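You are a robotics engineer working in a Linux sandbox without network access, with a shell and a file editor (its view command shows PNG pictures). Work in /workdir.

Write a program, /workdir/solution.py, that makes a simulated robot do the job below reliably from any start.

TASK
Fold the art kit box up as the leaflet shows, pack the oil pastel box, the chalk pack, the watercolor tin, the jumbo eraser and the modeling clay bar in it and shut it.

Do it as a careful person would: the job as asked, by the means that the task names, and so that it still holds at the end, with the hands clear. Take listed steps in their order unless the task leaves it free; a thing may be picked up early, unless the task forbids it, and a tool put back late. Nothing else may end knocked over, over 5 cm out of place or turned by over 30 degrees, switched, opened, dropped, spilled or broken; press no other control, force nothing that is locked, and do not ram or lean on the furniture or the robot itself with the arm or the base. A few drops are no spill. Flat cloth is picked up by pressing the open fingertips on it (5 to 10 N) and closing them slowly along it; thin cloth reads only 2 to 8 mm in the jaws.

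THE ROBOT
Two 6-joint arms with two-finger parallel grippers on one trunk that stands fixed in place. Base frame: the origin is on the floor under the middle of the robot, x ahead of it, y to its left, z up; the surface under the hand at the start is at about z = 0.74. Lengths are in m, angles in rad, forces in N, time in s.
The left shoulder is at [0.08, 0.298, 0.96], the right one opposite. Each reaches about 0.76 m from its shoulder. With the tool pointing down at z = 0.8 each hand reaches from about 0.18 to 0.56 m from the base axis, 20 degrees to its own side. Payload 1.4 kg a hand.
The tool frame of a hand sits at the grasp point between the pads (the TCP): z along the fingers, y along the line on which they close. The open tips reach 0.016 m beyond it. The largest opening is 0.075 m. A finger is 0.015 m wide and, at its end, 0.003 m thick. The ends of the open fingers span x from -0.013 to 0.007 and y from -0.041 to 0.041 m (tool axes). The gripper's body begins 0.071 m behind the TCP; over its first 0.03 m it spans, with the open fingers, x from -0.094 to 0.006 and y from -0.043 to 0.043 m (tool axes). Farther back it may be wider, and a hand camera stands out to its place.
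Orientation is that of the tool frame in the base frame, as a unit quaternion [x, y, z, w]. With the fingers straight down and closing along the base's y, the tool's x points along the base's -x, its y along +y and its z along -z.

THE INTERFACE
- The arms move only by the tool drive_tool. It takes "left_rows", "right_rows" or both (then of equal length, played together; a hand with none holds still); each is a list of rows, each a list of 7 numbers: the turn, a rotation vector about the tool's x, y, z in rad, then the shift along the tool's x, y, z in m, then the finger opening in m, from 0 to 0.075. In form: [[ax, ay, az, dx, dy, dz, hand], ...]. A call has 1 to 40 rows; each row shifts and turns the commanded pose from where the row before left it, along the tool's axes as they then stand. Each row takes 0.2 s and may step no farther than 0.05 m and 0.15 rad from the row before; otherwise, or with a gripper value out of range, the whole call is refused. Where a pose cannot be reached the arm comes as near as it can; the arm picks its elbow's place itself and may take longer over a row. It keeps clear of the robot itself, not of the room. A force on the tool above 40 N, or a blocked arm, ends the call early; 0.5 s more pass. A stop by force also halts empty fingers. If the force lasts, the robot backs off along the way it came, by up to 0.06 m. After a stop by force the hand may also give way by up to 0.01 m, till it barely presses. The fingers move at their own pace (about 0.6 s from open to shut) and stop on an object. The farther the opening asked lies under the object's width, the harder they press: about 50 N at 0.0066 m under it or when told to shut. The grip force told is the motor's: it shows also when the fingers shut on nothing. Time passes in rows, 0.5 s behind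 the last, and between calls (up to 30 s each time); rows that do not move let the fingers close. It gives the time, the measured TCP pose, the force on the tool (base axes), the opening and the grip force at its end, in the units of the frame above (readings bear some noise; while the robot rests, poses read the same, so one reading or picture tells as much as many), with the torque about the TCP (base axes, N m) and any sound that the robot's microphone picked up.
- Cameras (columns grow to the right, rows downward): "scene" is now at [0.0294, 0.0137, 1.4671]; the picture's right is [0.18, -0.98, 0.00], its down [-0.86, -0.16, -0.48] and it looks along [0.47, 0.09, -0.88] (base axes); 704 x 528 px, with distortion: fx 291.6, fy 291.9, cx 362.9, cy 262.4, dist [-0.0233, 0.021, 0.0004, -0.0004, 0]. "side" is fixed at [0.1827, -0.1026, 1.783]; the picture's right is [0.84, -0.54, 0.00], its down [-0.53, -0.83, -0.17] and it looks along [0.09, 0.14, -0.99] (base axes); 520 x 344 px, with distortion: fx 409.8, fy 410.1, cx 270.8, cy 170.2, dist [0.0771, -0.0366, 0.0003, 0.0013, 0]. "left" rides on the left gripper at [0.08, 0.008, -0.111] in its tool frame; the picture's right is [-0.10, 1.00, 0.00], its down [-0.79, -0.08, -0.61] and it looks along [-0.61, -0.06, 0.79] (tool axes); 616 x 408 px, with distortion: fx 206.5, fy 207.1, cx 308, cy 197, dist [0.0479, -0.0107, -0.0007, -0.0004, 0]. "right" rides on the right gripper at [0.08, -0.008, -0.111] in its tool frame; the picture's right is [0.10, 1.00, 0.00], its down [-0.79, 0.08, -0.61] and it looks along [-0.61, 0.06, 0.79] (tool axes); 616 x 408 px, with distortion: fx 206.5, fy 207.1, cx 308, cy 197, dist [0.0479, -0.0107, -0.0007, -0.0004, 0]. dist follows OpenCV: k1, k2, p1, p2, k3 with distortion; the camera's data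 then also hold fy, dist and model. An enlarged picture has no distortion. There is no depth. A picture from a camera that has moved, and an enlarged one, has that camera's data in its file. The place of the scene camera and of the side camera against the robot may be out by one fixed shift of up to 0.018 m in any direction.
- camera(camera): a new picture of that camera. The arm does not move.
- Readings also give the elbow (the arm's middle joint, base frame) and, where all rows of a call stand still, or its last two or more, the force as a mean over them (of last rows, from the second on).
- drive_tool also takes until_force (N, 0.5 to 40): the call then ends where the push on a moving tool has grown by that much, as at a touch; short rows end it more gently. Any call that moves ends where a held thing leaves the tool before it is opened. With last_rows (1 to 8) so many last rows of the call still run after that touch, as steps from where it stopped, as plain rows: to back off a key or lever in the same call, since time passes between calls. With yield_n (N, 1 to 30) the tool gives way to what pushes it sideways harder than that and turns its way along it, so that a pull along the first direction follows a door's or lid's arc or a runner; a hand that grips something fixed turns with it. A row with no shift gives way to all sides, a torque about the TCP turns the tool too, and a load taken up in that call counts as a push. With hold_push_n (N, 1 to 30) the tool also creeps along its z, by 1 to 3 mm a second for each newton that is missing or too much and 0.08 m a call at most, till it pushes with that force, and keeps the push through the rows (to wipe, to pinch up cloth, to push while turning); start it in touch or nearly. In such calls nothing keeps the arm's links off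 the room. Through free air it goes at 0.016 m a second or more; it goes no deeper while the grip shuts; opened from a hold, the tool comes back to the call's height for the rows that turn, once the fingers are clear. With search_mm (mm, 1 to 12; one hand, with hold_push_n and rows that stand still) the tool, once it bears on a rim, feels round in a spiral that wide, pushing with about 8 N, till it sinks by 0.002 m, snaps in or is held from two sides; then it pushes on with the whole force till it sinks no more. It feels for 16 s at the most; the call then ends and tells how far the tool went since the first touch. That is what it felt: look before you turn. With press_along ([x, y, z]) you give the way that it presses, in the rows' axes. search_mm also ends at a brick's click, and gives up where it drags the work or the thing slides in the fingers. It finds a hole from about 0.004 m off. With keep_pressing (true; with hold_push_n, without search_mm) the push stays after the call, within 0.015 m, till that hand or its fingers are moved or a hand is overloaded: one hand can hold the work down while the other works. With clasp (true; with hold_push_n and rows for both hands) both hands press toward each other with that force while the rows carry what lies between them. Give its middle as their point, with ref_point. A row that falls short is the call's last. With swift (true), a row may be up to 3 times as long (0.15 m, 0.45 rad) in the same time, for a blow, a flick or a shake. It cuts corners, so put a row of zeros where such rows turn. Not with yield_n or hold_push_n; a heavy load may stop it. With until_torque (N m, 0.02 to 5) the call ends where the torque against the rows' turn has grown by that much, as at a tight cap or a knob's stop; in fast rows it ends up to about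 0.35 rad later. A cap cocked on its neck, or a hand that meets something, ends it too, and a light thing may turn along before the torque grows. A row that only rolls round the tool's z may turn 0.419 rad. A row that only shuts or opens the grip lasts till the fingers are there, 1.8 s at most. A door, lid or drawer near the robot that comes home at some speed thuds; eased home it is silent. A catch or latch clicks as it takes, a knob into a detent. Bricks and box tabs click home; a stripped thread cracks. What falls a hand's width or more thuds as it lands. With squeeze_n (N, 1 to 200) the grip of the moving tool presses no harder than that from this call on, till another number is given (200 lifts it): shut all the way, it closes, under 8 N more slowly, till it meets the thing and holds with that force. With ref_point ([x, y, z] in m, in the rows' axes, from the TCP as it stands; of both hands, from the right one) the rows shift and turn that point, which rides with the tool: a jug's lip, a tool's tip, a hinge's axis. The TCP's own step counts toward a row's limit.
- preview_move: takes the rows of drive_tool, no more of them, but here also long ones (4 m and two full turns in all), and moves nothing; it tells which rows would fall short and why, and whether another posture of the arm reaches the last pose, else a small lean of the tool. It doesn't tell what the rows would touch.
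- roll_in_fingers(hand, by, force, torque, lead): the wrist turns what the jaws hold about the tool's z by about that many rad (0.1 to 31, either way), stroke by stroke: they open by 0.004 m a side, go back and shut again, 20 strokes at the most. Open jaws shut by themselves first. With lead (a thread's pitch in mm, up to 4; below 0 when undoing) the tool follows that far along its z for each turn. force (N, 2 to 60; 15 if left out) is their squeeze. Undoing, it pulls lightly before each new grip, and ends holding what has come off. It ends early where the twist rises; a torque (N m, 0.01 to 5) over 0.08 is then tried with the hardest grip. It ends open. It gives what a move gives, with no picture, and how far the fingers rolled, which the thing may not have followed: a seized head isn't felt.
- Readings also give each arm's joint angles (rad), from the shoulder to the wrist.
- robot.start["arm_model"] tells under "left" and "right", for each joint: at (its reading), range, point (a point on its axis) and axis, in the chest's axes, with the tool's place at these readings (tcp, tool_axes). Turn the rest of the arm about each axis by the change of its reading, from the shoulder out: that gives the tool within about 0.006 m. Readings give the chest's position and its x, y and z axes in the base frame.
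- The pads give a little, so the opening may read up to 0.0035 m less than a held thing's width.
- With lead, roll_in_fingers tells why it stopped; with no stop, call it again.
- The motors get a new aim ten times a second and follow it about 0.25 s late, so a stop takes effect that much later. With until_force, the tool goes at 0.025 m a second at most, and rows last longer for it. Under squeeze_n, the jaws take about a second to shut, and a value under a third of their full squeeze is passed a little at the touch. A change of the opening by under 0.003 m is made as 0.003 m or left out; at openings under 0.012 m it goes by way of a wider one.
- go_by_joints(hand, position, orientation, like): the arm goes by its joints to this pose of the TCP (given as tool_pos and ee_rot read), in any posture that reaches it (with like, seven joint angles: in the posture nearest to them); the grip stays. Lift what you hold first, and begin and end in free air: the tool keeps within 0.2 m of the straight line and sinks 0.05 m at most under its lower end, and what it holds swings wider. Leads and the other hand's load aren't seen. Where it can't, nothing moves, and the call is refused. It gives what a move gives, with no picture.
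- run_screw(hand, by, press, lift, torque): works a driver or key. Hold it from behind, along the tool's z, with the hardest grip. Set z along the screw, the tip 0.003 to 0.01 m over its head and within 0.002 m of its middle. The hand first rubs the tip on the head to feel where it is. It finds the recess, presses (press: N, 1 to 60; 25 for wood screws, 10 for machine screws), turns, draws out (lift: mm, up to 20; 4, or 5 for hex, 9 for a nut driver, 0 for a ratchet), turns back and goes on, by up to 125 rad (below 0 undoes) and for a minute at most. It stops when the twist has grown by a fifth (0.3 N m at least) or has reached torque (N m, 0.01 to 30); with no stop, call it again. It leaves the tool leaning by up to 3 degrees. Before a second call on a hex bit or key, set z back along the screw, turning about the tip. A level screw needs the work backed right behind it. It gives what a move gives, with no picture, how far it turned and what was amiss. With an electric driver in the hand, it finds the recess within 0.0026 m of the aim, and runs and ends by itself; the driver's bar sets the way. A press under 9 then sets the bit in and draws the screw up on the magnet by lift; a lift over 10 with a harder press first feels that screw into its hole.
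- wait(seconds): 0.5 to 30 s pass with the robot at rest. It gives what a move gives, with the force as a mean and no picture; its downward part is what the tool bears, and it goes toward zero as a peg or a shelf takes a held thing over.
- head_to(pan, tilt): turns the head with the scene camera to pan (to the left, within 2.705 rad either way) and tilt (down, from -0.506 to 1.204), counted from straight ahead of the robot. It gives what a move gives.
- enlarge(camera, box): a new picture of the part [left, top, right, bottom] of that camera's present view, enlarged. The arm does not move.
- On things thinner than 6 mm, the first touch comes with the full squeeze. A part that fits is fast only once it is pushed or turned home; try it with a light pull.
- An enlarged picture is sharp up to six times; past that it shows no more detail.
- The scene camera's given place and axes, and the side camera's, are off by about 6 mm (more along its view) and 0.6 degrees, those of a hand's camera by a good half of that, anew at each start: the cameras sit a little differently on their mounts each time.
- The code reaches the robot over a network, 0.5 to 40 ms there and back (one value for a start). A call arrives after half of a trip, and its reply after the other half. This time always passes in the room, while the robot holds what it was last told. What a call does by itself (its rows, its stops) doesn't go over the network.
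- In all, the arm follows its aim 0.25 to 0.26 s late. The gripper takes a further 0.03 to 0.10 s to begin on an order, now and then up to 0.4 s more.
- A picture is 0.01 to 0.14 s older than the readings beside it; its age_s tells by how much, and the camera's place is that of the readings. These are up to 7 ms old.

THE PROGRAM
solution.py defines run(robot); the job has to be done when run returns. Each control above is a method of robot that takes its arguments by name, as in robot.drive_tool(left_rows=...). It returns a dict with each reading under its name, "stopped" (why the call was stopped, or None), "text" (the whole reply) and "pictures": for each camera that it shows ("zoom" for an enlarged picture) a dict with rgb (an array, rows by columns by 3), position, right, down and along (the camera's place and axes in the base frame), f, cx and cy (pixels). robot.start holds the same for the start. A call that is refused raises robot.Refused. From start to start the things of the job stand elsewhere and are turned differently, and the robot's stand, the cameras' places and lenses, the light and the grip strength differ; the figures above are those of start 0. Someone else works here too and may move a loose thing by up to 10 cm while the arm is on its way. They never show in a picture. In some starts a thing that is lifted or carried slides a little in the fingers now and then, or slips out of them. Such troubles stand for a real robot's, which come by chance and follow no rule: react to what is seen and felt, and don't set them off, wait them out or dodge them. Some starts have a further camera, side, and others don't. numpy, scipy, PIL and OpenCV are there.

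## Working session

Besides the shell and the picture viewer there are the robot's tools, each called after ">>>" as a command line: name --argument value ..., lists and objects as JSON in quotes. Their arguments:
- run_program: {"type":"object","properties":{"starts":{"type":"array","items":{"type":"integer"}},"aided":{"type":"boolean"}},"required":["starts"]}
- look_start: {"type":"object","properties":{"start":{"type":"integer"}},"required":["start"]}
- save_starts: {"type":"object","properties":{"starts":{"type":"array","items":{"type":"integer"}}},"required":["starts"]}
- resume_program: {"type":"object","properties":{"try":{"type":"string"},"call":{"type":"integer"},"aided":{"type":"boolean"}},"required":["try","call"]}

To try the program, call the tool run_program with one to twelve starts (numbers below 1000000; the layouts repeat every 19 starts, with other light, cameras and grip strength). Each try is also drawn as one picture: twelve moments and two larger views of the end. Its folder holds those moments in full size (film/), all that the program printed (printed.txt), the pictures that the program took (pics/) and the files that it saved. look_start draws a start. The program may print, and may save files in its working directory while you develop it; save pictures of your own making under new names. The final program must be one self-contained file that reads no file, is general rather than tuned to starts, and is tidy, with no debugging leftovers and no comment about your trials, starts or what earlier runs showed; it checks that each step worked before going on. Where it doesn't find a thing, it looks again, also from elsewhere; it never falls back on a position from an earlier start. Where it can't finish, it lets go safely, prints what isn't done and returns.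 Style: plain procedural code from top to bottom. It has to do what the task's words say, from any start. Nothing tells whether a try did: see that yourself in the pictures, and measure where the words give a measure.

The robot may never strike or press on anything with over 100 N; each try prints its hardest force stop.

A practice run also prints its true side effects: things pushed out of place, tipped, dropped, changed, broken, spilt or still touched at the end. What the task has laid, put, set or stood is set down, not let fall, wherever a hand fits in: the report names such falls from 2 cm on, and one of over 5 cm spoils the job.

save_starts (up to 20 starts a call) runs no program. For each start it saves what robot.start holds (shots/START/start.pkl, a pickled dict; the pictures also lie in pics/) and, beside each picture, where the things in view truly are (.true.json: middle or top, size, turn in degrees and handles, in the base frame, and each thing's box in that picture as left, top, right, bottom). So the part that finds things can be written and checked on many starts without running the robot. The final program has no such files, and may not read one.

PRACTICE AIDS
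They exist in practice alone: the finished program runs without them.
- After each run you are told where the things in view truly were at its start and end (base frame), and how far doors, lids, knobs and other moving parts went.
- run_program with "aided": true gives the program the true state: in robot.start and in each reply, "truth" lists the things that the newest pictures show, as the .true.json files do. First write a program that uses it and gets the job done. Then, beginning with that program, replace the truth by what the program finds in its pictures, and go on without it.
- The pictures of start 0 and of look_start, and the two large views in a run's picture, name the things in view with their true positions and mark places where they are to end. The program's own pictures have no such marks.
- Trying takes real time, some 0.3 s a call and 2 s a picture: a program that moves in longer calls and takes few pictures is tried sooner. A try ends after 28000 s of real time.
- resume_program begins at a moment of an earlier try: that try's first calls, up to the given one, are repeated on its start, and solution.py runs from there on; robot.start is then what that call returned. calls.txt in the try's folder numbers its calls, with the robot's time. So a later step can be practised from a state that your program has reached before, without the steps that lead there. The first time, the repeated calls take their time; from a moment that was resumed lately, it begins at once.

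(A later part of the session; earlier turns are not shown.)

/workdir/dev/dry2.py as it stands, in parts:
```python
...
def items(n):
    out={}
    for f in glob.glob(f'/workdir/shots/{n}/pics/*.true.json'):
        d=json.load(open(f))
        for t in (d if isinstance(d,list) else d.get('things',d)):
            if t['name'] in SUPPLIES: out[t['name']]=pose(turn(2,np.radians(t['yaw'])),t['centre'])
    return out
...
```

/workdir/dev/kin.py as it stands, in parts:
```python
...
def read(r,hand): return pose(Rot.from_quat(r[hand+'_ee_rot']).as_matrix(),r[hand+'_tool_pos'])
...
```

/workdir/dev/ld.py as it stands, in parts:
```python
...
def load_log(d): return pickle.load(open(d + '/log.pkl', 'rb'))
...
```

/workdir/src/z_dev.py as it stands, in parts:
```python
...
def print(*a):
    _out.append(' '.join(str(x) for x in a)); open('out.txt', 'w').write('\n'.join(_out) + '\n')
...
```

```bash
cd /workdir; cat dev/looks2.py; sed -n 93,114p runs/107_start48/out.txt | cut -c1-260; echo; grep -h -A4 "== .* inner {'front': 10, 'top': 54" runs/107_start{38,49,54}/out.txt | cut -c1-260; grep -h -B3 "== .* inner {'front': 10, 'top': 54" runs/10[3-7]_start*/out.txt | grep "^look" | grep -o "front=[-0-9]*([-0-9]*) top=[-0-9]*([-0-9]*) inner=[-0-9]*([-0-9]*)" | sort | uniq -c | sort -k2 | head -70
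```

```text
"""replay the looks of some runs offline through look() itself (first three views only)"""
exec(open('/workdir/dev/ld.py').read())
import os
quiet=os.environ.get('Q'); tot=0; nbad=0; ms=[]
def park(): pass
for d in sys.argv[1:]:
    d,_,sel=d.partition(':'); L=load_log(d); W=load_views(d); K=pickle.load(open(d+'/looks.pkl','rb')); S.update(L[-1]['S']); S['skew']=dict.fromkeys(HANDS,np.eye(4)); S['match']=1; print(d)
    for i,k in enumerate(K):
        if sel and i not in eval(sel) or k['truebox'] is None or k['views'][1]-k['views'][0]<3: continue
        e=dict(k['expected']); names=k.get('names') or list(e)
        if e.get('back')==30 and e.get('lid')==27 and not os.environ.get('OLD'): e=dict(back=20,lid=23)
        old=k['old']|{n:K[i-1]['true'][n] for n in CREASES if i and abs(k['old'][n]-K[i-1]['true'][n])>7}
        S['box']=k['oldbox']; S['angles']=old; vs=W[k['views'][0]:k['views'][1]]; used=[]
        def take_view(c,p): return vs[('scene','left','right').index(c)]
        def table_view(): used.append(1); return vs[3] if len(vs)>3 else vs[0]
        t=time.time()
        try: look(names,e)
        except Trouble as x: print(i,x)
        T=k['true']; tot+=time.time()-t
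        d_=np.linalg.inv(k['gauge']@k['truebox'])@S['box']; ms.append(S['match'])
        bad=[n for n in CREASES if abs(S['angles'][n]-T[n])>6]; nbad+=len(bad)
        if bad or not quiet or used or np.abs(d_[:2,3]).max()>0.003: print(i,f"m{S['match']:.2f} {time.time()-t:.1f}s",'wide'*len(used),' '.join(f"{n.replace(' ','_')}={a:.0f}({T[n]:.0f})" for n,a in S['angles'].items() if n!='floor' and (n in e and not quiet or n in bad)),'err',ints(d_[:2,3]*1000),round(np.degrees(d_[1,0]),1))
print('n',len(ms),'bad',nbad,'time',round(tot),'match',np.percentile(ms,[0,10,50]))
plan 1.51 left [7 174 16] [[-0.97, -0.21, -0.14], [0.16, -0.07, -0.98]] [0. 5. 3.] [[-0.84, -0.41, -0.35], [0.0, 0.64, -0.77]]
213 feel |l [-4 210 -1] e[-4 -0 -1] F[0 -0 -4] w75 |r [0 7 5] e[0 2 3] F[0 -0 -18] w0 |box [2 -7 1] -4 0 
214 push |l [-3 201 -2] e[-3 -0 0] F[0 -9 -2] w75 |r [-0 7 5] e[-0 2 3] F[0 5 -18] w0 |box [2 -7 1] -4 0 
215 fold |l [1 143 79] e[1 -28 3] F[-0 -6 -3] w75 |r [-0 7 5] e[-0 2 3] F[0 5 -18] w0 |box [2 -7 1] -4 0 front=47 top=16 inner=11
217 off |l [-2 204 41] e[-2 0 1] F[0 0 -0] w75 |r [-4 9 13] e[-4 4 1] F[0 -1 1] w0 |box [2 -6 1] -4 0 front=20 top=5 inner=1
look 16 @221 m0.96 0.382 -0.219 -3 front=21(20) top=1(5) inner=3(1) near_front=99(-80) | err [-0 -0] 0.1
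== 595.0 inner move 0.380 -0.180 0 2s
223 leave |r [107 48 74] e[-1 0 -1] F[0 0 -1] w30 |box [-3 31 2] -1 0 far=90
look 17 @227 m0.96 0.378 -0.180 0 near_front=99(-80) | err [-1 1] -0.0
== 618.4 inner {'front': 10, 'top': 54, 'inner': 3} 1s
plan 1.36 left [-1 173 49] [[-0.96, -0.0, -0.28], [0.27, -0.1, -0.96]] [  0. -25.   3.] [[-1.0, 0.0, 0.0], [0.0, 0.28, -0.96]]
231 push |l [-2 191 34] e[-2 0 2] F[1 -3 -2] w61 |r [-1 -24 3] e[-1 1 0] F[0 2 -15] w0 |box [3 -6 1] -1 0 
232 fold |l [-1 175 10] e[0 0 0] F[0 0 0] w34 |r [-4 -24 3] e[0 0 0] F[0 0 0] w0 |box [3 -8 2] -2 0 far=89 front=12 top=1 inner=-2
trouble: 232 stopped in row 29 (left hand): the force on the tool passed its limit at 40 N (the readings are from after the stop); the commanded pose is now the measured one
233 let_go |l [-12 196 57] e[-1 -1 -1] F[-1 2 1] w42 |r [-4 -25 3] e[0 -0 -0] F[-0 -0 0] w0 |box [3 -7 1] -1 0 front=25
234 let_go |l [-12 196 57] e[-1 -0 -1] F[-1 2 1] w42 |r [-4 -36 53] e[-0 0 -3] F[-0 -1 3] w8 |box [3 -7 1] -1 0 top=2
look 18 @240 m0.96 0.377 -0.180 0 near_front=99(-80) | err [-1 0] -0.1
== 645.2 inner {'front': 10, 'top': 54, 'inner': 3} 2s
plan 2.14 left [-1 171 54] [[-0.96, 0.0, -0.28], [0.27, -0.1, -0.96]] [  0. -50.   3.] [[-0.77, 0.64, 0.0], [-0.0, -0.0, -1.0]]
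244 push |l [-3 189 37] e[-3 -0 1] F[0 -3 -1] w61 |r [-0 -49 3] e[-0 1 0] F[-0 2 -16] w0 |box [4 -7 1] -1 0 
246 fold |l [1 142 13] e[1 -2 11] F[0 -0 -15] w2 |r [-0 -51 3] e[-0 -1 0] F[-0 3 -15] w0 |box [4 -9 1] -2 0 front=-0 top=8 inner=103
248 off |l [1 134 87] e[1 0 -0] F[0 -1 -1] w55 |r [-2 -51 12] e[-2 -1 -0] F[0 0 1] w0 |box [4 -9 1] -2 0 front=11 top=5 inner=54

== 476.2 inner {'front': 10, 'top': 54, 'inner': 3} 1s
plan 1.05 left [-0 175 37] [[-0.99, -0.0, -0.14], [0.14, -0.1, -0.98]] [  0. -25.   3.] [[-0.03, -0.81, -0.58], [-0.32, 0.56, -0.77]]
193 push |l [-3 191 18] e[-3 -2 -2] F[0 -2 -1] w60 |r [-2 -24 7] e[-2 1 4] F[0 2 -16] w0 |box [-7 1 1] -3 0 front=2 top=27
195 fold |l [-1 142 7] e[-1 -2 3] F[0 1 -10] w2 |r [-2 -24 7] e[-2 1 4] F[0 2 -16] w0 |box [-7 1 1] -3 0 far=86 top=101 inner=8
197 off |l [2 136 89] e[2 2 -0] F[-0 -0 -1] w56 |r [-1 -24 11] e[-1 1 -2] F[0 -0 0] w0 |box [-7 1 1] -3 0 near=86 front=9 top=54 inner=1
--
== 455.0 inner {'front': 10, 'top': 54, 'inner': 3} 1s
plan 1.69 left [-26 174 36] [[-0.96, -0.0, -0.28], [0.27, -0.1, -0.96]] [  0. -25.   3.] [[-0.94, -0.32, -0.09], [0.0, 0.28, -0.96]]
185 push |l [-29 190 17] e[-4 -3 -2] F[0 -2 0] w60 |r [-1 -23 2] e[-1 2 0] F[1 2 -15] w0 |box [6 4 1] -8 0 front=-0 top=32
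187 fold |l [-28 143 3] e[-3 -2 2] F[-0 0 -11] w2 |r [-1 -23 2] e[-1 2 0] F[1 2 -14] w0 |box [6 4 1] -8 0 far=90 top=103 inner=8
189 off |l [-26 136 83] e[-1 2 -3] F[-0 1 1] w55 |r [-4 -24 8] e[-4 1 -5] F[0 -1 3] w0 |box [6 4 1] -8 0 front=9 top=55 inner=1
--
== 461.8 inner {'front': 10, 'top': 54, 'inner': 3} 1s
plan 0.97 left [-0 174 41] [[-0.99, -0.0, -0.14], [0.14, -0.1, -0.98]] [  0. -25.   3.] [[-0.31, -0.87, -0.38], [-0.26, 0.46, -0.85]]
175 push |l [-3 191 21] e[-3 -1 -3] F[0 -2 0] w60 |r [-3 -24 3] e[-3 1 2] F[-0 1 -15] w0 |box [-10 1 1] -6 0 
177 fold |l [-0 142 5] e[-0 -3 1] F[-1 1 -9] w2 |r [-2 -24 3] e[-2 1 2] F[-0 1 -16] w0 |box [-10 1 1] -6 0 far=85 front=0 top=102 inner=9
179 off |l [1 135 85] e[1 2 -5] F[-0 0 1] w55 |r [-3 -24 10] e[-3 1 -1] F[0 -0 0] w0 |box [-10 1 1] -6 0 near=87 front=9 top=54 inner=1
      1 front=1(2) top=29(27) inner=-0(1)
      1 front=3(1) top=22(27) inner=3(1)
      1 front=3(2) top=23(29) inner=4(1)
      1 front=3(3) top=22(24) inner=3(1)
      2 front=4(2) top=24(30) inner=5(1)
      1 front=4(3) top=22(26) inner=3(1)
      1 front=4(3) top=23(27) inner=4(1)
      1 front=5(4) top=23(28) inner=4(1)
      1 front=53(51) top=24(30) inner=6(3)
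      1 front=6(4) top=14(22) inner=5(1)
      1 front=6(4) top=24(30) inner=6(1)
      1 front=7(5) top=16(23) inner=7(1)
      1 front=8(7) top=20(22) inner=2(1)
```

```bash
cd /workdir; cat src/z_dev.py
```

```text
# ================================================================ DEV ONLY
import pickle, time, copy, base64, zlib
RESUME = None
np.set_printoptions(precision=3, suppress=True, linewidth=200)
LOG = []; _out = []
def print(*a):
    _out.append(' '.join(str(x) for x in a)); open('out.txt', 'w').write('\n'.join(_out) + '\n')
NAMES = {'left side': 'far', 'right side': 'near', 'left front ear': 'far front', 'right front ear': 'near front', 'left back ear': 'far back',
         'right back ear': 'near back', 'front wall': 'front', 'wall top': 'top', 'inner wall': 'inner', 'back wall': 'back', 'lid': 'lid',
         'left lid wing': 'far wing', 'right lid wing': 'near wing', 'lid flap': 'flap'}
TRUTH = {}; TRUE = {n: 0 for n in NAMES.values()}
def note(name, r, kw):
    for t in r.get('truth') or []:
        n = t['name'].replace('art kit box ', ''); TRUTH[n] = t
        if n in NAMES and not S.get('mock'): TRUE[NAMES[n]] = t['now']
    LOG.append(dict(real=time.time(), name=name, kw=kw, told={h: T.copy() for h, T in S.get('told', {}).items()}, r={k: v for k, v in r.items() if k != 'pictures'}))
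    odd = [l for l in r.get('text', '').split('\n') if any(w in l for w in ('sound', 'click', 'thud', 'heard', 'out of reach', 'left the tool'))]
    if odd and name != 'start': print('   !', len(LOG) - 1, [l[:150] for l in odd])
_call = call
def snapshot(): return copy.deepcopy({k: v for k, v in S.items() if k not in ('robot', 'reading', 'scene', 'side', 'spy')})
def call(name, **kw):
    if name == 'preview_move': return _call(name, **kw)
    LOG[-1]['S'] = snapshot(); LOG[-1]['TRUE'] = dict(TRUE)
    if S['reading']['time'] > LIMIT: raise SystemError('time cap')
    r = _call(name, **kw); note(name, r, kw); return r
LIMIT = 1600
VIEWS = []
_take_view = take_view
def take_view(camera, points):
    v = _take_view(camera, points); r = LOG[-1]['r']
    VIEWS.append(dict({k: x for k, x in v.items() if k not in ('light', 'rgb')}, png=cv2.imencode('.png', v['rgb'])[1], log=len(LOG) - 1))
    return v
def true_box():
    if 'mockbox' in S: return S['mockbox']
    t = TRUTH['art kit box']; a = [np.radians(t['yaw'] - 180)]
    T = {t['name'].replace('art kit box ', ''): t for t in LOG[-1]['r'].get('truth') or []}
    if 'right side' in T: a.append(np.arctan2(-T['right side']['axis'][0], T['right side']['axis'][1]))
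    if 'front wall' in T: a.append(np.arctan2(T['front wall']['axis'][1], T['front wall']['axis'][0]))
    return pose(turn(2, np.angle(np.exp(1j * np.array(a)).sum())), [*t['centre'][:2], 0.74])
def true_look(cam='side'):
    call('camera', camera=cam); S['box'] = true_box(); S['angles'] = dict(TRUE)
def felt(h):
    q = joints_for(h, read_pose(h)); tau = STIFFNESS * (joints_for(h, S['told'][h]) - q - LAG * S['slip'][h])
    pts, ax, T = chain(h, q); J = np.cross(ax, carry(T, S['aim'][h]['at']) - pts); W = 1 / (STIFFNESS * LAG)
    return S['box'][:3, :3].T @ np.linalg.lstsq(J * W[:, None], tau * W, rcond=None)[0]
def ints(a): return '[' + ' '.join(f'{x:.0f}' for x in a) + ']'
def st(tag, hands=HANDS):
    r = S['reading']; s = f"{len(LOG)-1} {tag}"
    for h in hands:
        d = S['aim'][h]; c = in_box(carry(d['T'], d['at']))
        if np.abs(c[:2]).max() < 380 and c[2] < 180 or len(hands) == 1:
            s += f" |{h[0]} {ints(fingertip(h))} e{ints(fingertip(h) - c)} F{ints(felt(h))} w{r[h + '_gripper_width'] * 1000:.0f}"
    T = {t['name'].replace('art kit box ', ''): t for t in LOG[-1]['r'].get('truth') or []}; b = T.get('art kit box')
    if b and hands: s += f" |box {ints(in_box(b['centre']))} {b['yaw'] - 180:.0f} {b['tilt']}"
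    seen = S.setdefault('seen', {}); ch = {n: a for n, a in TRUE.items() if abs(a - seen.get(n, 0)) > 0.9}; seen.update(ch)
    print(s, ' '.join(f"{n.replace(' ', '_')}={a:.0f}" for n, a in ch.items()))
def bp():
    P = true_box(); return f"box {P[0,3]:.3f} {P[1,3]:.3f} {np.degrees(np.arctan2(P[1,0], P[0,0])):.0f} " + ' '.join(f"{n.replace(' ', '_')}={a:.0f}" for n, a in TRUE.items() if abs(a) > 0.9)
def resync(h):
    start_from_reading(h); C = S['told'][h]
    call('go_by_joints', hand=h, position=C[:3, 3].tolist(), orientation=Rotation.from_matrix(C[:3, :3]).as_quat().tolist(), like=np.insert(joints_for(h, C), 2, 0).tolist())
def dev_begin(robot):
    note('start', robot.start, {})
    if RESUME:
        state, true = pickle.loads(zlib.decompress(base64.b64decode(RESUME))); S.update(dict(mat={}, match=0.8, failures=0, adrift=False, missed=set(), skew=dict.fromkeys(HANDS, np.eye(4)), dice=np.random.default_rng(0)) | state, robot=robot); TRUE.update(true); call('wait', seconds=0.5) if 0 else None
        S['reading'] = robot.start if 'left_tool_pos' in robot.start else robot.wait(seconds=0.5)
    else: begin(robot)
def project(p, P):
    d = np.asarray(P, float) - p['position']; z = d @ p['along']; x = d @ p['right'] / z; y = d @ p['down'] / z
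    return np.stack([p['cx'] + p['f'] * x, p['cy'] + p.get('fy', p['f']) * y], -1)
def zoom(cam, P=(0, 0, 20), half=0.2):
    p = S.get(cam) if cam == 'side' or cam == 'scene' else None
    p = S[cam] = p or call('camera', camera=cam)['pictures'][cam]; P = in_room(P); u, v = project(p, P)
    w = half * p['f'] / ((P - p['position']) @ p['along']); H, W = p['rgb'].shape[:2]; h = w * H / W
    u = np.clip(u, w, W - w); v = np.clip(v, h, H - h)
    return call('enlarge', camera=cam, box=[int(u - w), int(v - h), int(u + w), int(v + h)])
def run(robot):
    dev_begin(robot)
    try: main()
    except Trouble as e: print('TROUBLE', len(LOG) - 1, e)
    except Exception:
        import traceback; print('CRASH', traceback.format_exc()[-900:])
    save(); print('end t', S['reading']['time'])
    if TRUTH: print(bp(), where())
def where():
    return {n.split()[-2]: ints(np.array(t['centre'][:2]) * 1000) for n, t in TRUTH.items() if n in SUPPLIES or n in ('art kit box', 'supplies mat')}
def item_error(name):
    if name not in TRUTH: return ''
    t = TRUTH[name]; T = S['supplies'][name]; g = S['box'][:2, 3] - true_box()[:2, 3]
    return f"err {ints(1000 * (T[:2, 3] - t['centre'][:2] - g))} {(np.degrees(np.arctan2(T[1, 0], T[0, 0])) - t['yaw'] + 90) % 180 - 90:.0f}"
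_look = look
def look(names=(), expected={}):
    t0 = time.time(); old = dict(S['angles']); oldbox = S['box']; n = len(VIEWS)
    try: _look(names, expected)
    except Trouble:
        if not TRUTH: raise
        print('LOOK FAILED')
    LOOKS.append(dict(views=(n, len(VIEWS)), old=old, names=names, expected=expected, oldbox=oldbox, box=S['box'], angles=dict(S['angles']), true=dict(TRUE), truebox=true_box() if TRUTH else None, gauge=S.get('gauge')))
    B = S['box']; s = f"look {len(LOOKS) - 1} @{len(LOG) - 1} m{S.get('match', 0):.2f} {B[0,3]:.3f} {B[1,3]:.3f} {np.degrees(np.arctan2(B[1,0], B[0,0])):.0f} "
    s += ' '.join(f"{n.replace(' ', '_')}={a:.0f}" + (f"({TRUE[n]:.0f})" if TRUTH else '') for n, a in S['angles'].items() if n != 'floor' and (abs(a - old[n]) > 5 or n in expected or TRUTH and abs(a - TRUE[n]) > 5))
    if TRUTH:
        d = np.linalg.inv(S['gauge'] @ true_box()) @ B; s += f" | err {ints(d[:2, 3] * 1000)} {np.degrees(d[1, 0]):.1f}"
        if CRUTCH:
            bad = {n: a for n, a in TRUE.items() if abs(a - S['angles'][n]) > CRUTCH}; S['angles'].update(bad)
            if bad or np.abs(d[:2, 3]).max() > 0.008: s += ' CRUTCH'; S['box'] = S['gauge'] @ true_box()
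    print(s)
LOOKS = []; CRUTCH = 0
_calibrate = calibrate
def calibrate():
    _calibrate(); print('calibrated t', S['reading']['time'], 'leaflet', S['leaflet'][:2, 3], round(np.degrees(S['leaflet'][1, 0])))
    if TRUTH:
        S['gauge'] = S['box'] @ np.linalg.inv(true_box()); print(where(), 'gauge', ints(1000 * (S['box'] - true_box())[:2, 3]))
_find = find_supplies
def find_supplies(names, elsewhere):
    found = _find(names, elsewhere); print('found', len(LOG) - 1, {n.split()[-2]: ints(1000 * T[:2, 3]) + item_error(n) for n, T in found.items()}, 'missing', set(names) - set(found)); return found
def save():
    LOG[-1]['S'] = snapshot(); LOG[-1]['TRUE'] = dict(TRUE)
    for n, x in (('log', LOG), ('views', VIEWS), ('looks', LOOKS)): pickle.dump(x, open(n + '.pkl', 'wb'))

import sys
_go = go
def go(paths, *a, **k):
    f = sys._getframe(1)
    if f.f_code.co_name == 'move': f = f.f_back
    try: _go(paths, *a, **k)
    finally:
        if f.f_code.co_name not in ('travel', 'press_on'):
            L = f.f_locals; stops = L.get('stops') if isinstance(L.get('stops'), dict) else L.get('way') or L.get('right') or {}
            tag = [n for n, path in stops.items() if any(p is q[-1] for p in path for q in paths.values())]
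            if tag != ['land'] or f.f_code.co_name == 'pack':
                if tag != ['leave'] or f.f_code.co_name != 'make_stroke': st(tag[-1] if tag else 'off' if f.f_code.co_name == 'make_stroke' else f.f_code.co_name)
_best_plan = best_plan
def best_plan(planner, names, best, moves):
    t = time.process_time(); p, goal = _best_plan(planner, names, best, moves)
    print('==', S['reading']['time'], names[0], p.get('after') if goal is None else f"move {goal[0,3]:.3f} {goal[1,3]:.3f} {np.degrees(np.arctan2(goal[1,0], goal[0,0])):.0f}", f'{time.process_time() - t:.0f}s')
    if goal is None and 'stops' in p:
        T = p['stops']['near'][0]['T']
        print('plan', round(p['cost'], 2), p['hand'], ints(in_box(carry(T, TIP))), (S['box'][:3, :3].T @ T[:3, [0, 2]]).T.round(2).tolist(), p['spot'], p['R'][:, [0, 2]].T.round(2).tolist())
    return p, goal
_let_go = let_go
def let_go(): print('trouble:', len(LOG) - 1, sys.exc_info()[1]); _let_go()
_pack = pack
def pack(name):
    print('==', S['reading']['time'], 'pack', name)
    try: _pack(name)
    except NoPosture as e: print('  no posture', e); raise
_draw_in = draw_in
def draw_in(name): print('==', S['reading']['time'], 'draw in', name); _draw_in(name)
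_plan_packing = plan_packing
def plan_packing(name):
    p = _plan_packing(name)
    if sys._getframe(1).f_code.co_name == 'pack': print('way', name, ints(1000 * S['supplies'][name][:2, 3]), item_error(name), p['hand'], round(p['cost'], 1))
    return p
_rehearse = rehearse
def rehearse(*parts):
    try: _rehearse(*parts)
    except Trouble as e: print('rehearsal', sys._getframe(1).f_code.co_name, str(e)[:150]); raise
def job(steps=None):
    for k, (_, action, *arguments) in enumerate(STEPS):
        if k >= S.get('stage', 0) and (steps is None or k in steps):
            S['stage'] = k; globals()[action.__name__](*arguments)
```

```bash
cd /workdir; sed -i "s/old=k\['old'\]|{n:K\[i-1\]\['true'\]\[n\] for n in CREASES if i and abs(k\['old'\]\[n\]-K\[i-1\]\['true'\]\[n\])>7}/old=k['old']|{n:K[i-1]['true'][n] for n in CREASES if i and abs(k['old'][n]-K[i-1]['true'][n])>7}/" dev/looks2.py; (time python3 dev/looks2.py "runs/107_start48:[7,8,9,10,11,13]" "runs/107_start44:range(5,14)" ) 2>&1 | cut -c1-170 & (python3 dev/looks2.py "runs/107_start55:range(4,16)"  "runs/107_start38:range(4,11)" | cut -c1-170 > /tmp/o2.txt); wait; cat /tmp/o2.txt
```

```text
runs/107_start48
7 m0.99 1.6s  far_front=86(85) err [0 2] 0.5
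8 m0.96 1.1s  near=93(86) near_back=80(84) err [0 1] 0.4
9 m0.96 1.0s  near_front=-75(-74) err [0 1] 0.2
10 m0.97 1.1s  near_front=-79(-78) err [0 1] 0.4
11 m0.98 1.2s  near_front=-81(-80) err [0 1] 0.5
13 m0.99 1.3s  far_back=82(82) err [-0 1] 0.2
runs/107_start44
5 m0.98 0.8s  near=1(1) err [0 1] 0.5
6 m0.98 0.8s   err [0 -0] 0.4
7 m0.98 1.0s  near=10(10) err [1 0] 0.2
8 m0.99 1.5s  near=95(94) near_front=-43(-43) near_back=-43(-43) err [0 -0] 0.1
9 m0.98 1.1s   err [0 -1] 0.2
10 m0.99 1.3s  far_front=85(83) err [0 -1] 0.3
11 m0.99 1.2s  near_back=72(83) err [0 -1] 0.2
12 m0.99 1.5s  near_front=-75(-74) err [1 -0] 0.6
13 m0.99 1.0s  far_back=83(83) err [1 -0] 0.6
n 15 bad 2 time 18 match [0.96 0.97 0.98]

real	0m24.035s
user	0m22.979s
sys	0m1.070s
runs/107_start55
4 m0.95 1.5s  far=19(18) err [0 1] -0.4
5 m0.95 1.7s  far=94(94) far_front=-43(-42) far_back=-41(-42) err [-0 1] -0.5
6 m0.99 1.0s   err [-0 -0] -0.3
7 m0.99 1.2s  far_front=85(82) err [-0 -0] -0.2
8 m0.99 1.4s  near_back=84(84) err [-1 -0] -0.2
9 m1.00 1.3s  near_front=-54(-54) err [-0 -1] -0.0
10 m0.99 1.3s  near_front=-76(-74) err [-0 -0] -0.4
11 m1.00 1.3s  near_front=-79(-78) err [-0 -0] -0.0
12 m0.99 1.4s  near_front=-82(-81) err [0 -0] -0.0
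13 m0.99 1.2s  far_back=88(88) err [-0 0] 0.1
14 m0.99 1.4s  front=1(0) top=-1(4) inner=1(-2) err [-0 -0] 0.2
15 m0.99 0.9s   err [0 -0] -0.5
runs/107_start38
4 m0.96 1.4s  near=94(94) near_front=-34(-38) near_back=-40(-40) err [-1 1] 0.1
5 m0.97 0.8s  near_front=84(83) err [-1 1] 0.1
6 m0.97 0.7s  far_back=83(83) err [-1 1] 0.0
7 m0.99 0.6s   err [-0 1] -0.5
8 m0.99 0.7s  far_front=-50(-49) err [-1 1] -0.4
9 m0.99 0.6s   err [-1 1] -0.4
10 m0.99 0.8s  far_front=82(81) err [-1 1] -0.3
n 19 bad 0 time 21 match [0.95 0.96 0.99]
```

```bash
cd /workdir; python3 - <<'EOF'
exec(open('/workdir/dev/ld.py').read())
L=load_log('runs/107_start48')
for i in (231,232,233):
    print(i,L[i]['name'],{k:(len(v) if isinstance(v,list) else v) for k,v in L[i]['kw'].items()}); print(L[i]['r']['text'][:900])
print([round(r[6]*1000) for r in L[232]['kw']['left_rows']])
EOF
```

```text
231 drive_tool {'left_rows': 2, 'right_rows': 2}
time: 629.6
left_tool_pos: [0.3732, -0.0342, 0.8001]
left_ee_rot: [0.045, 0.984, -0.083, 0.154]
left_force: [-5.7, 9.3, 0.9]
left_moment: [-0.01, -0.03, -0.07]
left_gripper_width: 0.0607
left_grasp_force: 0.9
left_joint angles: [0.789, 0.695, 0.0, 1.625, 0.48, 1.656, 0.682]
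left_elbow: [0.1931, 0.1657, 1.163]
right_tool_pos: [0.3795, -0.2155, 0.7582]
right_ee_rot: [0.018, 0.989, 0.15, -0.007]
right_force: [1.5, -2.8, 15.8]
right_moment: [0.0, -0.06, 0.01]
right_gripper_width: 0.0
right_grasp_force: 38.5
right_joint angles: [0.093, 0.674, 0.0, 1.911, 0.538, 1.271, 0.133]
right_elbow: [0.2441, -0.2832, 1.1658]
left joints allow a turn about the tool's z of: [2.793, -1.222]
right joints allow a turn about the tool's z of: [1.92, -2.269]
chest position: [-0.0001, 0.0, 0.96]
chest axes: [[1.0, 0.0, 0.0002], [0.0, 1.0, -0.0001], [-0.0002, 0.0001, 1.0]]
head pan, tilt: [-0.152, 1.122]
232 drive_tool {'left_rows': 40}
time: 635.8
left_tool_pos: [0.3768, -0.0107, 0.773]
left_ee_rot: [0.062, 0.947, -0.281, 0.142]
left_force: [0.8, 0.0, 0.7]
left_moment: [0.12, 0.02, 0.0]
left_gripper_width: 0.034
left_grasp_force: 0.5
left_joint angles: [0.604, 0.651, 0.0, 1.997, -0.072, 1.246, 0.571]
left_elbow: [0.2079, 0.1979, 1.1699]
right_tool_pos: [0.3776, -0.2152, 0.7606]
right_ee_rot: [0.02, 0.988, 0.152, -0.013]
right_force: [0.5, -0.6, -0.1]
right_moment: [0.04, 0.07, -0.02]
right_gripper_width: 0.0
right_grasp_force: 39.1
right_joint angles: [0.091, 0.67, 0.0, 1.909, 0.553, 1.264, 0.133]
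right_elbow: [0.243, -0.283, 1.167]
left joints allow a turn about the tool's z of: [2.618, -1.396]
chest position: [0.0001, -0.0001, 0.96]
chest axes: [[1.0, 0.0, 0.0], [0.0, 1.0, 0.0], [0.0, 0.0, 1.0]]
head pan, tilt: [-0.152, 1.122]
stops so far: 1, the hardest at 40 N
stopped in row 29 (left hand): the force on the tool p
233 drive_tool {'left_rows': 6, 'squeeze_n': 200}
time: 637.6
left_tool_pos: [0.3662, 0.0118, 0.8193]
left_ee_rot: [0.063, 0.945, -0.284, 0.146]
left_force: [3.2, -2.4, -2.0]
left_moment: [0.02, -0.03, 0.03]
left_gripper_width: 0.042
left_grasp_force: 0.0
left_joint angles: [0.571, 0.464, 0.0, 2.077, 0.038, 1.227, 0.538]
left_elbow: [0.1759, 0.2251, 1.1958]
right_tool_pos: [0.3779, -0.2153, 0.7605]
right_ee_rot: [0.02, 0.988, 0.151, -0.012]
right_force: [1.5, -0.6, 0.0]
right_moment: [0.05, 0.07, -0.02]
right_gripper_width: 0.0
right_grasp_force: 39.0
right_joint angles: [0.091, 0.67, 0.0, 1.909, 0.552, 1.265, 0.133]
right_elbow: [0.243, -0.283, 1.167]
left joints allow a turn about the tool's z of: [2.618, -1.571]
chest position: [0.0001, -0.0001, 0.96]
chest axes: [[1.0, 0.0, 0.0], [0.0, 1.0, 0.0], [0.0, 0.0, 1.0]]
head pan, tilt: [-0.152, 1.122]
stops so far: 1, the hardest at 40 N
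[60, 60, 60, 60, 58, 56, 54, 52, 50, 50, 50, 50, 50, 50, 50, 50, 50, 50, 50, 50, 50, 50, 50, 50, 47, 45, 42, 34, 32, 30, 29, 27, 26, 24, 22, 11, 0, 0, 0, 0]
```

```bash
cd /workdir; sed -n 116,160p runs/107_start48/out.txt | cut -c1-200; grep -h -A9 "== .* inner {'far': 90" runs/107_start49/out.txt | cut -c1-200; grep -h -A4 "== .* inner {'front': 10, 'top': 4," runs/107_start*/out.txt | grep -A0 " fold \| off " | cut -c1-200 | sed 's/|r .*|box/|box/' | head -60
```

```text
== 681.3 inner {'front': 43, 'top': 55, 'inner': 3} 1s
plan 1.43 left [-25 140 48] [[-1.0, -0.0, 0.0], [-0.0, -0.09, -1.0]] [  0. -40.   3.] [[-1.0, 0.0, 0.0], [0.0, 0.41, -0.91]]
255 push |l [-24 158 5] e[1 -4 2] F[-0 -1 -0] w75 |r [-4 -41 3] e[-4 -1 1] F[0 3 -17] w0 |box [3 -7 1] -2 0 
256 fold |l [-16 88 44] e[9 -13 7] F[-1 -6 -3] w75 |r [-4 -41 3] e[-4 -1 1] F[0 3 -17] w0 |box [3 -7 1] -2 0 far=88 far_front=90 front=90
258 off |l [-23 151 98] e[2 1 -2] F[0 -1 -2] w75 |r [-3 -40 11] e[-3 0 -2] F[0 -0 1] w0 |box [3 -7 1] -2 0 far_front=85 front=43
look 20 @262 m0.95 0.378 -0.183 -0 front=39(43) top=57(5) inner=5(54) near_front=99(-80) | err [-0 -1] 0.3
== 703.8 inner move 0.380 -0.140 -4 2s
264 leave |r [112 40 72] e[-1 0 -3] F[-0 0 1] w30 |box [5 35 1] -5 0 far=90 far_front=87
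look 21 @268 m0.97 0.379 -0.141 -4 top=56(5) inner=5(54) near_front=99(-80) | err [-1 0] 0.1
== 719.2 inner {'far': 90, 'near': 90, 'far front': 90, 'near front': 90, 'front': 90, 'top': 82, 'inner': 97} 1s
plan 2.0 left [-32 163 77] [[-0.94, -0.0, -0.34], [0.22, -0.77, -0.6]] [  0. -45.   3.] [[-0.96, -0.21, -0.17], [0.0, 0.64, -0.77]]
271 push |l [-28 165 31] e[-3 1 -2] F[-0 1 1] w54 |r [-2 -46 5] e[-2 -1 2] F[-0 2 -18] w0 |box [5 -6 1] -5 0 
272 fold |l [-42 92 7] e[-17 -2 -18] F[2 1 -0] w20 |r [-2 -46 5] e[-2 -1 2] F[-0 3 -18] w0 |box [5 -6 2] -5 0 near_front=-98 front=91 top=41 inner=130
273 seat |l [-45 98 9] e[-20 1 -16] F[3 -0 -5] w18 |r [-2 -46 5] e[-2 -1 3] F[-0 3 -18] w0 |box [5 -6 3] -5 1 near_front=-95 top=56 inner=123 back=1
274 seat |l [-46 100 9] e[-21 0 -17] F[3 -1 -5] w21 |r [-1 -47 5] e[-1 -2 2] F[-0 3 -18] w0 |box [5 -6 2] -5 0 
275 seat |l [-47 103 10] e[-22 -0 -17] F[3 -1 -6] w24 |r [-2 -47 5] e[-2 -2 2] F[-0 3 -18] w0 |box [5 -6 1] -5 0 
276 seat |l [-47 105 11] e[-22 -0 -16] F[3 -1 -7] w25 |r [-2 -46 5] e[-2 -1 2] F[-0 2 -18] w0 |box [5 -6 1] -5 0 
277 seat |l [-45 107 15] e[-20 1 -11] F[2 -1 -4] w27 |r [-2 -46 5] e[-2 -1 2] F[-0 2 -18] w0 |box [5 -6 1] -5 0 near_front=-94 top=56
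279 off |l [-29 106 114] e[-4 1 -2] F[1 1 1] w32 |r [-6 -46 9] e[-6 -1 -4] F[0 0 -0] w0 |box [5 -6 1] -5 0 near_front=-80 front=52 top=31 inner=73
look 22 @283 m0.96 0.380 -0.141 -4 front=51(52) top=91(31) inner=2(73) far=91(91) far_front=88(87) near=92(92) near_front=103(-80) | err [-1 0] -0.0
== 751.0 inner {'far': 90, 'near': 90, 'far front': 90, 'near front': 90, 'front': 90, 'top': 82, 'inner': 97} 1s
plan 2.0 left [-32 163 77] [[-0.94, -0.0, -0.34], [0.22, -0.77, -0.6]] [  0. -45.   3.] [[-0.96, -0.21, -0.17], [0.0, 0.64, -0.77]]
286 push |l [-27 166 29] e[-2 2 -4] F[0 -1 -0] w54 |r [-2 -43 5] e[-2 2 2] F[0 2 -17] w0 |box [5 -5 1] -5 0 
   ! 287 ['stopped in row 16 (left hand): the held thing left the tool; the commanded pose is now the measured one']
288 fold |l [-41 95 8] e[-16 1 -17] F[2 -0 -2] w15 |r [-4 -44 4] e[-4 1 2] F[0 1 -17] w0 |box [5 -6 1] -6 0 far_front=90 near_front=-95 front=91 top=56 inner=124
289 seat |l [-43 98 8] e[-18 1 -17] F[2 -1 -4] w19 |r [-4 -44 4] e[-4 1 2] F[0 1 -17] w0 |box [5 -6 2] -6 0 far=91 near_front=-94 top=57 inner=122
290 seat |l [-44 101 9] e[-19 1 -17] F[3 -1 -6] w22 |r [-4 -44 4] e[-4 1 2] F[0 2 -17] w0 |box [5 -6 2] -6 0 
291 seat |l [-45 103 10] e[-20 -0 -16] F[3 -1 -7] w25 |r [-4 -44 4] e[-4 1 2] F[0 2 -17] w0 |box [5 -6 1] -6 0 
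292 seat |l [-44 105 11] e[-19 -0 -15] F[3 -1 -9] w25 |r [-4 -44 4] e[-4 1 2] F[0 2 -17] w0 |box [5 -6 1] -6 0 
293 seat |l [-44 107 15] e[-19 1 -12] F[3 -1 -6] w28 |r [-4 -44 4] e[-4 1 2] F[0 2 -17] w0 |box [6 -6 1] -6 0 near_front=-93
295 off |l [-27 106 113] e[-2 1 -3] F[1 -0 -0] w34 |r [-4 -48 7] e[-4 -3 -6] F[0 -0 1] w0 |box [6 -6 1] -6 0 near_front=-80 front=52 top=32 inner=73
look 23 @301 m0.97 0.381 -0.141 -4 front=52(52) top=91(32) inner=2(73) far=91(91) far_front=91(90) near=92(92) near_front=84(-80) | err [-1 0] 0.5
== 785.6 inner move 0.380 -0.100 -4 4s
303 leave |r [-115 43 76] e[-0 -0 1] F[-0 0 -0] w30 |box [4 32 1] -6 0 near=89 far_front=88 back=0
look 24 @307 m0.97 0.381 -0.104 -5 top=91(32) inner=3(73) near_front=84(-80) | err [-1 -0] 0.2
== 805.9 inner {'far': 90, 'near': 90, 'far front': 90, 'near front': 90, 'front': 90, 'top': 82, 'inner': 97} 1s
plan 2.34 left [-29 163 78] [[-0.98, 0.0, -0.17], [0.11, -0.77, -0.63]] [  0. -65.   3.] [[-0.79, 0.56, 0.25], [0.0, 0.41, -0.91]]
310 push |l [-28 166 31] e[-3 2 -1] F[0 -0 0] w54 |r [-3 -65 5] e[-3 0 3] F[0 2 -18] w0 |box [6 -6 1] -6 0 
   ! 311 ['stopped in row 17 (left hand): the held thing left the tool; the commanded pose is now the measured one']
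312 fold |l [-35 81 13] e[-10 -13 -11] F[1 1 -2] w41 |r [-4 -65 6] e[-4 -0 3] F[0 2 -17] w0 |box [5 -6 7] -6 3 far_front=90 front=86 top=4 inner=127 back=3
313 seat |l [-37 80 26] e[-12 -17 1] F[2 1 -10] w41 |r [-4 -66 7] e[-4 -1 5] F[0 3 -19] w0 |box [5 -6 13] -6 8 back=8
314 seat |l [-37 80 31] e[-12 -20 5] F[3 1 -14] w41 |r [-3 -66 7] e[-3 -1 5] F[0 3 -19] w0 |box [5 -7 15] -6 9 front=88 inner=129 back=9
315 seat |l [-37 81 32] e[-12 -22 6] F[4 1 -16] w41 |r [-3 -66 7] e[-3 -1 5] F[0 3 -19] w0 |box [5 -7 15] -6 9 front=90 top=3
316 seat |l [-37 83 32] e[-12 -22 6] F[4 2 -16] w41 |r [-3 -66 7] e[-3 -1 5] F[0 3 -19] w0 |box [5 -7 15] -6 9 
317 seat |l [-37 84 34] e[-12 -22 8] F[4 2 -11] w41 |r [-3 -66 8] e[-3 -1 5] F[0 3 -19] w0 |box [5 -7 16] -6 9 
== 523.2 inner {'far': 90, 'near': 90, 'far front': 90, 'near front': 90, 'front': 90, 'top': 82, 'inner': 97} 1s
plan 2.02 left [-32 163 76] [[-0.94, -0.0, -0.34], [0.22, -0.77, -0.6]] [  0. -65.   3.] [[-0.81, -0.49, -0.31], [0.0, 0.53, -0.85]]
212 push |l [-27 163 28] e[-2 -1 -3] F[-0 1 1] w54 |r [-0 -61 4] e[-0 4 2] F[1 1 -17] w0 |box [5 3 1] -7 0 
213 fold |l [-38 91 12] e[-13 -3 -11] F[1 0 -3] w13 |r [-0 -62 4] e[-0 3 2] F[1 1 -17] w0 |box [5 2 2] -7 0 near=90 near_front=90 front=90 top=69 inner=111
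   ! 214 ['heard: click, click']
214 seat |l [-39 94 14] e[-14 -3 -9] F[1 0 -5] w16 |r [-0 -62 4] e[-0 3 2] F[1 1 -17] w0 |box [5 2 2] -7 1 top=80 inner=100
215 seat |l [-40 96 13] e[-15 -4 -11] F[2 -0 -8] w20 |r [-0 -62 4] e[-0 3 2] F[1 1 -17] w0 |box [5 2 2] -7 0 
216 seat |l [-42 98 13] e[-17 -5 -13] F[2 -0 -9] w23 |r [0 -63 4] e[0 2 2] F[1 1 -17] w0 |box [5 2 1] -7 0 
217 seat |l [-42 100 13] e[-17 -5 -12] F[2 -0 -10] w24 |r [-0 -63 4] e[-0 2 2] F[1 1 -17] w0 |box [5 2 1] -7 0 
218 seat |l [-41 103 15] e[-16 -3 -11] F[2 -0 -6] w27 |r [-0 -62 4] e[-0 3 2] F[1 1 -18] w0 |box [5 2 1] -7 0 top=81 inner=99
171 fold |l [-4 119 76] e[-4 -51 -2] F[1 -1 -0] w75 |box [-7 1 1] -3 0 far=90 top=5
--
183 fold |l [-2 149 71] e[-2 -22 -6] F[-0 -5 0] w75 |box [-7 1 1] -3 0 front=17 top=55 inner=14
--
164 fold |l [3 112 74] e[3 -58 -1] F[-0 -1 0] w75 |box [1 -4 1] -358 0 top=2
--
176 fold |l [1 144 71] e[1 -26 -3] F[-0 -5 -2] w75 |box [1 -4 1] -358 0 front=20 top=56 inner=14
--
268 fold |l [-3 117 78] e[-3 -53 1] F[0 -2 -1] w75 |box [20 0 1] -7 0 top=3
--
280 fold |l [-2 145 76] e[-2 -26 -2] F[-0 -5 -2] w75 |box [19 0 1] -7 0 front=17 top=58 inner=14
--
168 fold |l [-4 147 70] e[-4 -24 -5] F[-0 -6 -0] w75 |box [7 2 1] -5 0 front=17 top=57 inner=14
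--
201 fold |l [4 118 75] e[4 -53 1] F[-0 -1 0] w75 |box [14 5 1] -359 0 top=3 inner=-2
--
213 fold |l [1 145 67] e[1 -25 -7] F[-0 -5 -1] w75 |box [15 5 1] -359 0 front=14 top=62 inner=14
--
191 fold |l [4 111 76] e[4 -60 1] F[-0 -1 -1] w75 |box [2 -7 1] -4 0 
--
203 fold |l [-23 112 80] e[2 -59 4] F[-1 -1 0] w74 |box [2 -7 1] -4 0 front=2 top=2 inner=-2
--
215 fold |l [1 143 79] e[1 -28 3] F[-0 -6 -3] w75 |box [2 -7 1] -4 0 front=47 top=16 inner=11
--
163 fold |l [-8 115 67] e[-8 -55 -6] F[-0 -0 3] w75 |box [6 4 1] -8 0 top=3
--
175 fold |l [-3 143 67] e[-3 -27 -6] F[-0 -5 0] w75 |box [6 3 1] -8 0 front=15 top=62 inner=14
--
189 fold |l [1 113 77] e[1 -58 -1] F[-0 -1 1] w75 |box [-7 -8 1] -354 0 top=7
--
201 fold |l [-0 140 70] e[-0 -31 -8] F[-0 -4 1] w75 |box [-7 -9 1] -354 0 front=18 top=63 inner=15
--
165 fold |l [-4 146 73] e[-4 -25 -3] F[0 -5 -1] w75 |box [-10 2 1] -6 0 front=17 top=58 inner=14
--
195 fold |l [2 112 79] e[2 -59 5] F[-0 -1 1] w75 |box [-2 4 1] -355 0 top=4 inner=-2
--
213 fold |l [-2 140 66] e[-2 -31 -7] F[-0 -4 1] w75 |box [-3 4 1] -358 0 front=15 top=65 inner=13
--
186 fold |l [-3 117 77] e[-3 -54 -1] F[0 -1 -1] w74 |box [8 2 1] -9 0 top=3
--
198 fold |l [-0 146 72] e[-0 -24 -6] F[-1 -5 -1] w75 |box [8 2 1] -9 0 front=16 top=59 inner=14
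--
165 fold |l [1 114 73] e[1 -56 1] F[-0 -1 0] w75 |box [5 3 1] -359 0 top=4 inner=-2
--
177 fold |l [-1 139 67] e[-1 -31 -6] F[-1 -5 -1] w75 |box [5 3 1] -359 0 front=17 top=66 inner=13
```

```bash
cd /workdir; cat dev/dry2.py; grep -n "def arm_gap" -A8 src/a_arm.py; grep -n "^==\|^look\|trouble\|TROUBLE\|CRASH\|^plan\|rehearsal" runs/107_start56/out.txt | cut -c1-200 | head -24;  grep -n "^==\|^look\|trouble\|TROUBLE\|CRASH\|^plan\|rehearsal" runs/107_start41/out.txt | cut -c1-200 | head -30
```

```text
# dry run of the planning through all steps, with the true places of the supplies
import sys, json; args=sys.argv[1:]; sys.argv=sys.argv[:1]
exec(open('/workdir/dev/dry.py').read())
def items(n):
    out={}
    for f in glob.glob(f'/workdir/shots/{n}/pics/*.true.json'):
        d=json.load(open(f))
        for t in (d if isinstance(d,list) else d.get('things',d)):
            if t['name'] in SUPPLIES: out[t['name']]=pose(turn(2,np.radians(t['yaw'])),t['centre'])
    return out
def dry(least, planner, where):
    moves = 0; s = ''
    for _ in range(14):
        names = [n for n in least if S['angles'][n] < least[n]]
        if not names: break
        try: plan, goal = best_plan(planner, names, where, moves)
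        except Trouble: S['angles'] = S['angles'] | {n: least[n] + 5 for n in names}; return s + ' FAIL'
        if goal is None: S['angles'] = S['angles'] | plan['after']; moves = 0; s += f" {plan.get('hand', ' ')[0]}{plan['cost']:.1f}"
        else: S['box'] = goal; moves += 1; s += f" ->{xya(goal)}"
    return s
def costs(name):
    T = np.linalg.inv(S['box']) @ S['supplies'][name]
    middle = T[:3, 3] * [1000, 1000, 0] + MAT * Z
    leans = np.degrees(np.arcsin(span(10, 5) / SUPPLIES[name]['size'][1]))
    ways = [(slant / 30 + abs(lean) / 5 + (hand == 'right'), hand, packing_stops(hand, name, middle, a * T[:3, 0], b * SUPPLIES[name]['way'], slant, lean))
                                    for hand in HANDS for a in (1, -1) for b in (1, -1) for slant in (0, 10, 20, 28) for lean in leans]
    out = ''
    for keys in (('near', 'down', 'grip', 'lift'), ('lower', 'land', 'leave'), None):
        try: c, h, *_ = reachable([(c, h, {k: w[k] for k in keys or w}) for c, h, w in ways])[0]; out += f' {h[0]}{c:.1f}'
        except Trouble: out += ' x'
    return out
if __name__ == '__main__':
  for n in map(int,args):
    t=time.time(); load_layout(n); S['supplies']=items(n); S['mat']=dict(S['supplies']); s=f'{n} {xya(S["box"])}:'
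    for _, action, *a in STEPS[2:9]: s += ' |' + dry(*a)
    pickle.dump({k: v for k, v in S.items()}, open(f'/tmp/dry_{n}.pkl', 'wb'))
    s += '\n    '
    for name,T in sorted(S['supplies'].items(), key=lambda i:i[1][0,3]): s+=f" | {name.split()[-2][:3]} {ints(1000*T[:2,3])}{costs(name)}"
    S['packed'] = set(SUPPLIES)
    s += ' || shut' + dry({'lid': 74}, plan_shut, PACKING_PLACE)
    print(s, f'{time.time()-t:.0f}s'); sys.stdout.flush()
168:def arm_gap(a, b):
169-    """Room between each arm posture in a and the other arm's posture b."""
170-    d = cdist(b, a.reshape(-1, 3)) - RADII[:, None]
171-    return (d.min(0).reshape(len(a), -1) - RADII).min(1) + 0.008
172-
4:== 100.8 far {'near': 14} 2s
5:plan 3.23 left [-136 -7 16] [[-0.21, -0.97, 0.14], [0.07, -0.16, -0.98]] [-25.   0.   3.] [[-0.81, -0.58, -0.09], [-0.32, 0.56, -0.77]]
10:look 0 @61 m0.97 0.480 -0.095 -27 near=18(18) | err [-1 -0] -0.0
11:== 140.9 far {'near': 86, 'near front': -28, 'near back': -28} 2s
12:plan 1.13 left [-134 -7 21] [[0.21, 0.97, -0.14], [0.07, -0.16, -0.98]] [ 20. -30.   3.] [[-0.92, -0.39, 0.08], [-0.26, 0.46, -0.85]]
16:look 1 @73 m0.99 0.480 -0.095 -27 near=94(94) near_front=-41(-41) near_back=-41(-41) | err [-1 0] -0.1
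17:== 172.6 far move 0.402 -0.120 -16 6s
19:look 2 @79 m1.00 0.408 -0.118 -16  | err [-0 1] -0.7
20:== 194.8 far {'far': 14} 1s
21:plan 2.54 right [136 7 16] [[-0.2, -0.94, -0.26], [-0.05, 0.27, -0.96]] [-45. -20.   3.] [[0.51, 0.86, -0.07], [0.07, -0.12, -0.99]]
22:rehearsal travel no way for the arms: right hand would fall short: row 13 (row 13: the arm would meet the other arm; short by 0.005 m and 0.0 rad; another posture of t
23:trouble: 80 no way for the arms: right hand would fall short: row 13 (row 13: the arm would meet the other arm; short by 0.005 m and 0.0 rad; another posture of the arm reaches the last pose)
25:look 3 @85 m0.99 0.409 -0.118 -16  | err [-0 1] -0.8
26:== 211.3 far {'far': 14} 7s
27:plan 3.44 right [136 -23 16] [[-0.21, -0.97, -0.14], [-0.07, 0.16, -0.98]] [-45. -20.   3.] [[0.2, 0.98, -0.09], [0.24, -0.14, -0.96]]
28:trouble: 87 stopped in row 17 (right hand): the arm was blocked; the commanded pose is now the measured one
33:rehearsal travel no way for the arms: right hand would fall short: row 2 (row 2: the arm would meet the other arm; short by 0.005 m and 0.0 rad; another posture of the
36:look 4 @96 m0.75 0.409 -0.118 -16  | err [-0 1] -0.8
37:== 235.8 far move 0.414 -0.120 -24 6s
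39:look 5 @102 m0.98 0.415 -0.119 -24  | err [1 -0] 0.1
40:== 263.1 far {'far': 14} 7s
41:plan 4.1 right [136 7 16] [[-0.21, -0.97, -0.14], [-0.07, 0.16, -0.98]] [-45.   0.   3.] [[-0.83, 0.22, -0.51], [0.56, 0.32, -0.77]]
46:rehearsal travel no way for the arms: right hand would fall short: row 2 (row 2: the arm would meet the other arm; short by 0.038 m and 0.122 rad; another posture of t
49:look 6 @120 m0.74 0.417 -0.119 -24 far=19(19) | err [-0 1] -0.1
4:== 100.7 far move 0.406 -0.100 -14 3s
6:look 0 @55 m0.99 0.424 -0.104 -14  | err [-0 0] -0.1
7:== 132.8 far {'far': 14} 1s
8:plan 2.25 right [136 -23 16] [[-0.2, -0.94, -0.26], [-0.05, 0.27, -0.96]] [-45. -20.   3.] [[-0.53, -0.57, -0.63], [0.56, 0.32, -0.77]]
9:trouble: 57 stopped in row 17 (right hand): the arm was blocked; the commanded pose is now the measured one
14:rehearsal travel no way for the arms: right hand would fall short: row 2 (row 2: the arm would meet the other arm; short by 0.008 m and 0.035 rad; another posture of t
17:look 1 @66 m0.74 0.424 -0.104 -14  | err [0 1] -0.2
18:== 150.3 far {'far': 14} 3s
19:plan 2.55 right [136 -23 16] [[-0.2, -0.94, -0.26], [-0.05, 0.27, -0.96]] [-45. -20.   3.] [[-0.37, 0.9, -0.23], [0.53, 0.0, -0.85]]
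24:rehearsal travel no way for the arms: right hand would fall short: row 2 (row 2: the arm would meet the other arm; short by 0.016 m and 0.07 rad; another posture of th
27:look 2 @83 m0.98 0.427 -0.105 -14 far=0(0) | err [0 1] 0.1
28:== 188.9 far {'far': 14} 2s
29:plan 3.01 right [136 -23 16] [[-0.2, -0.94, -0.26], [-0.05, 0.27, -0.96]] [-45. -20.   3.] [[0.72, 0.66, 0.21], [0.28, 0.0, -0.96]]
30:trouble: 85 stopped in row 17 (right hand): the arm was blocked; the commanded pose is now the measured one
36:look 3 @94 m0.99 0.427 -0.103 -14  | err [0 1] 0.1
37:== 216.8 far {'far': 14} 10s
38:plan 4.89 right [136 -67 16] [[-0.21, 0.97, -0.14], [-0.07, -0.16, -0.98]] [-45. -40.   3.] [[0.47, 0.87, 0.13], [0.28, 0.0, -0.96]]
43:rehearsal travel no way for the arms: right hand would fall short: row 2 (row 2: the arm would meet the other arm; short by 0.023 m and 0.035 rad; another posture of t
46:look 4 @112 m0.75 0.427 -0.104 -14 far=0(0) | err [0 1] 0.0
47:== 260.0 far move 0.381 -0.140 -14 8s
49:look 5 @118 m0.99 0.398 -0.130 -13  | err [0 0] -0.7
50:== 298.4 far {'far': 14} 2s
51:plan 2.68 right [136 7 16] [[-0.2, -0.94, -0.26], [-0.05, 0.27, -0.96]] [-45.   0.   3.] [[0.72, 0.66, 0.21], [0.28, 0.0, -0.96]]
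54:trouble: 124 stopped in row 5 (right hand): the arm was blocked (hand on something outside); the commanded pose is now the measured one
58:look 6 @133 m0.99 0.395 -0.129 -13  | err [-0 1] -0.4
59:== 335.6 far {'far': 14} 9s
60:plan 3.17 right [136 7 15] [[-0.2, -0.94, -0.26], [-0.05, 0.27, -0.96]] [-45.   0.   3.] [[0.72, 0.66, 0.21], [0.28, 0.0, -0.96]]
65:look 7 @147 m1.00 0.395 -0.129 -13 far=17(16) | err [-0 1] -0.4
66:== 380.1 far {'far': 86, 'far front': -28, 'far back': -28} 1s
67:plan 0.91 right [134 7 18] [[-0.21, -0.97, -0.14], [-0.07, 0.16, -0.98]] [-20.   0.   3.] [[0.43, 0.88, 0.19], [0.41, 0.0, -0.91]]
```

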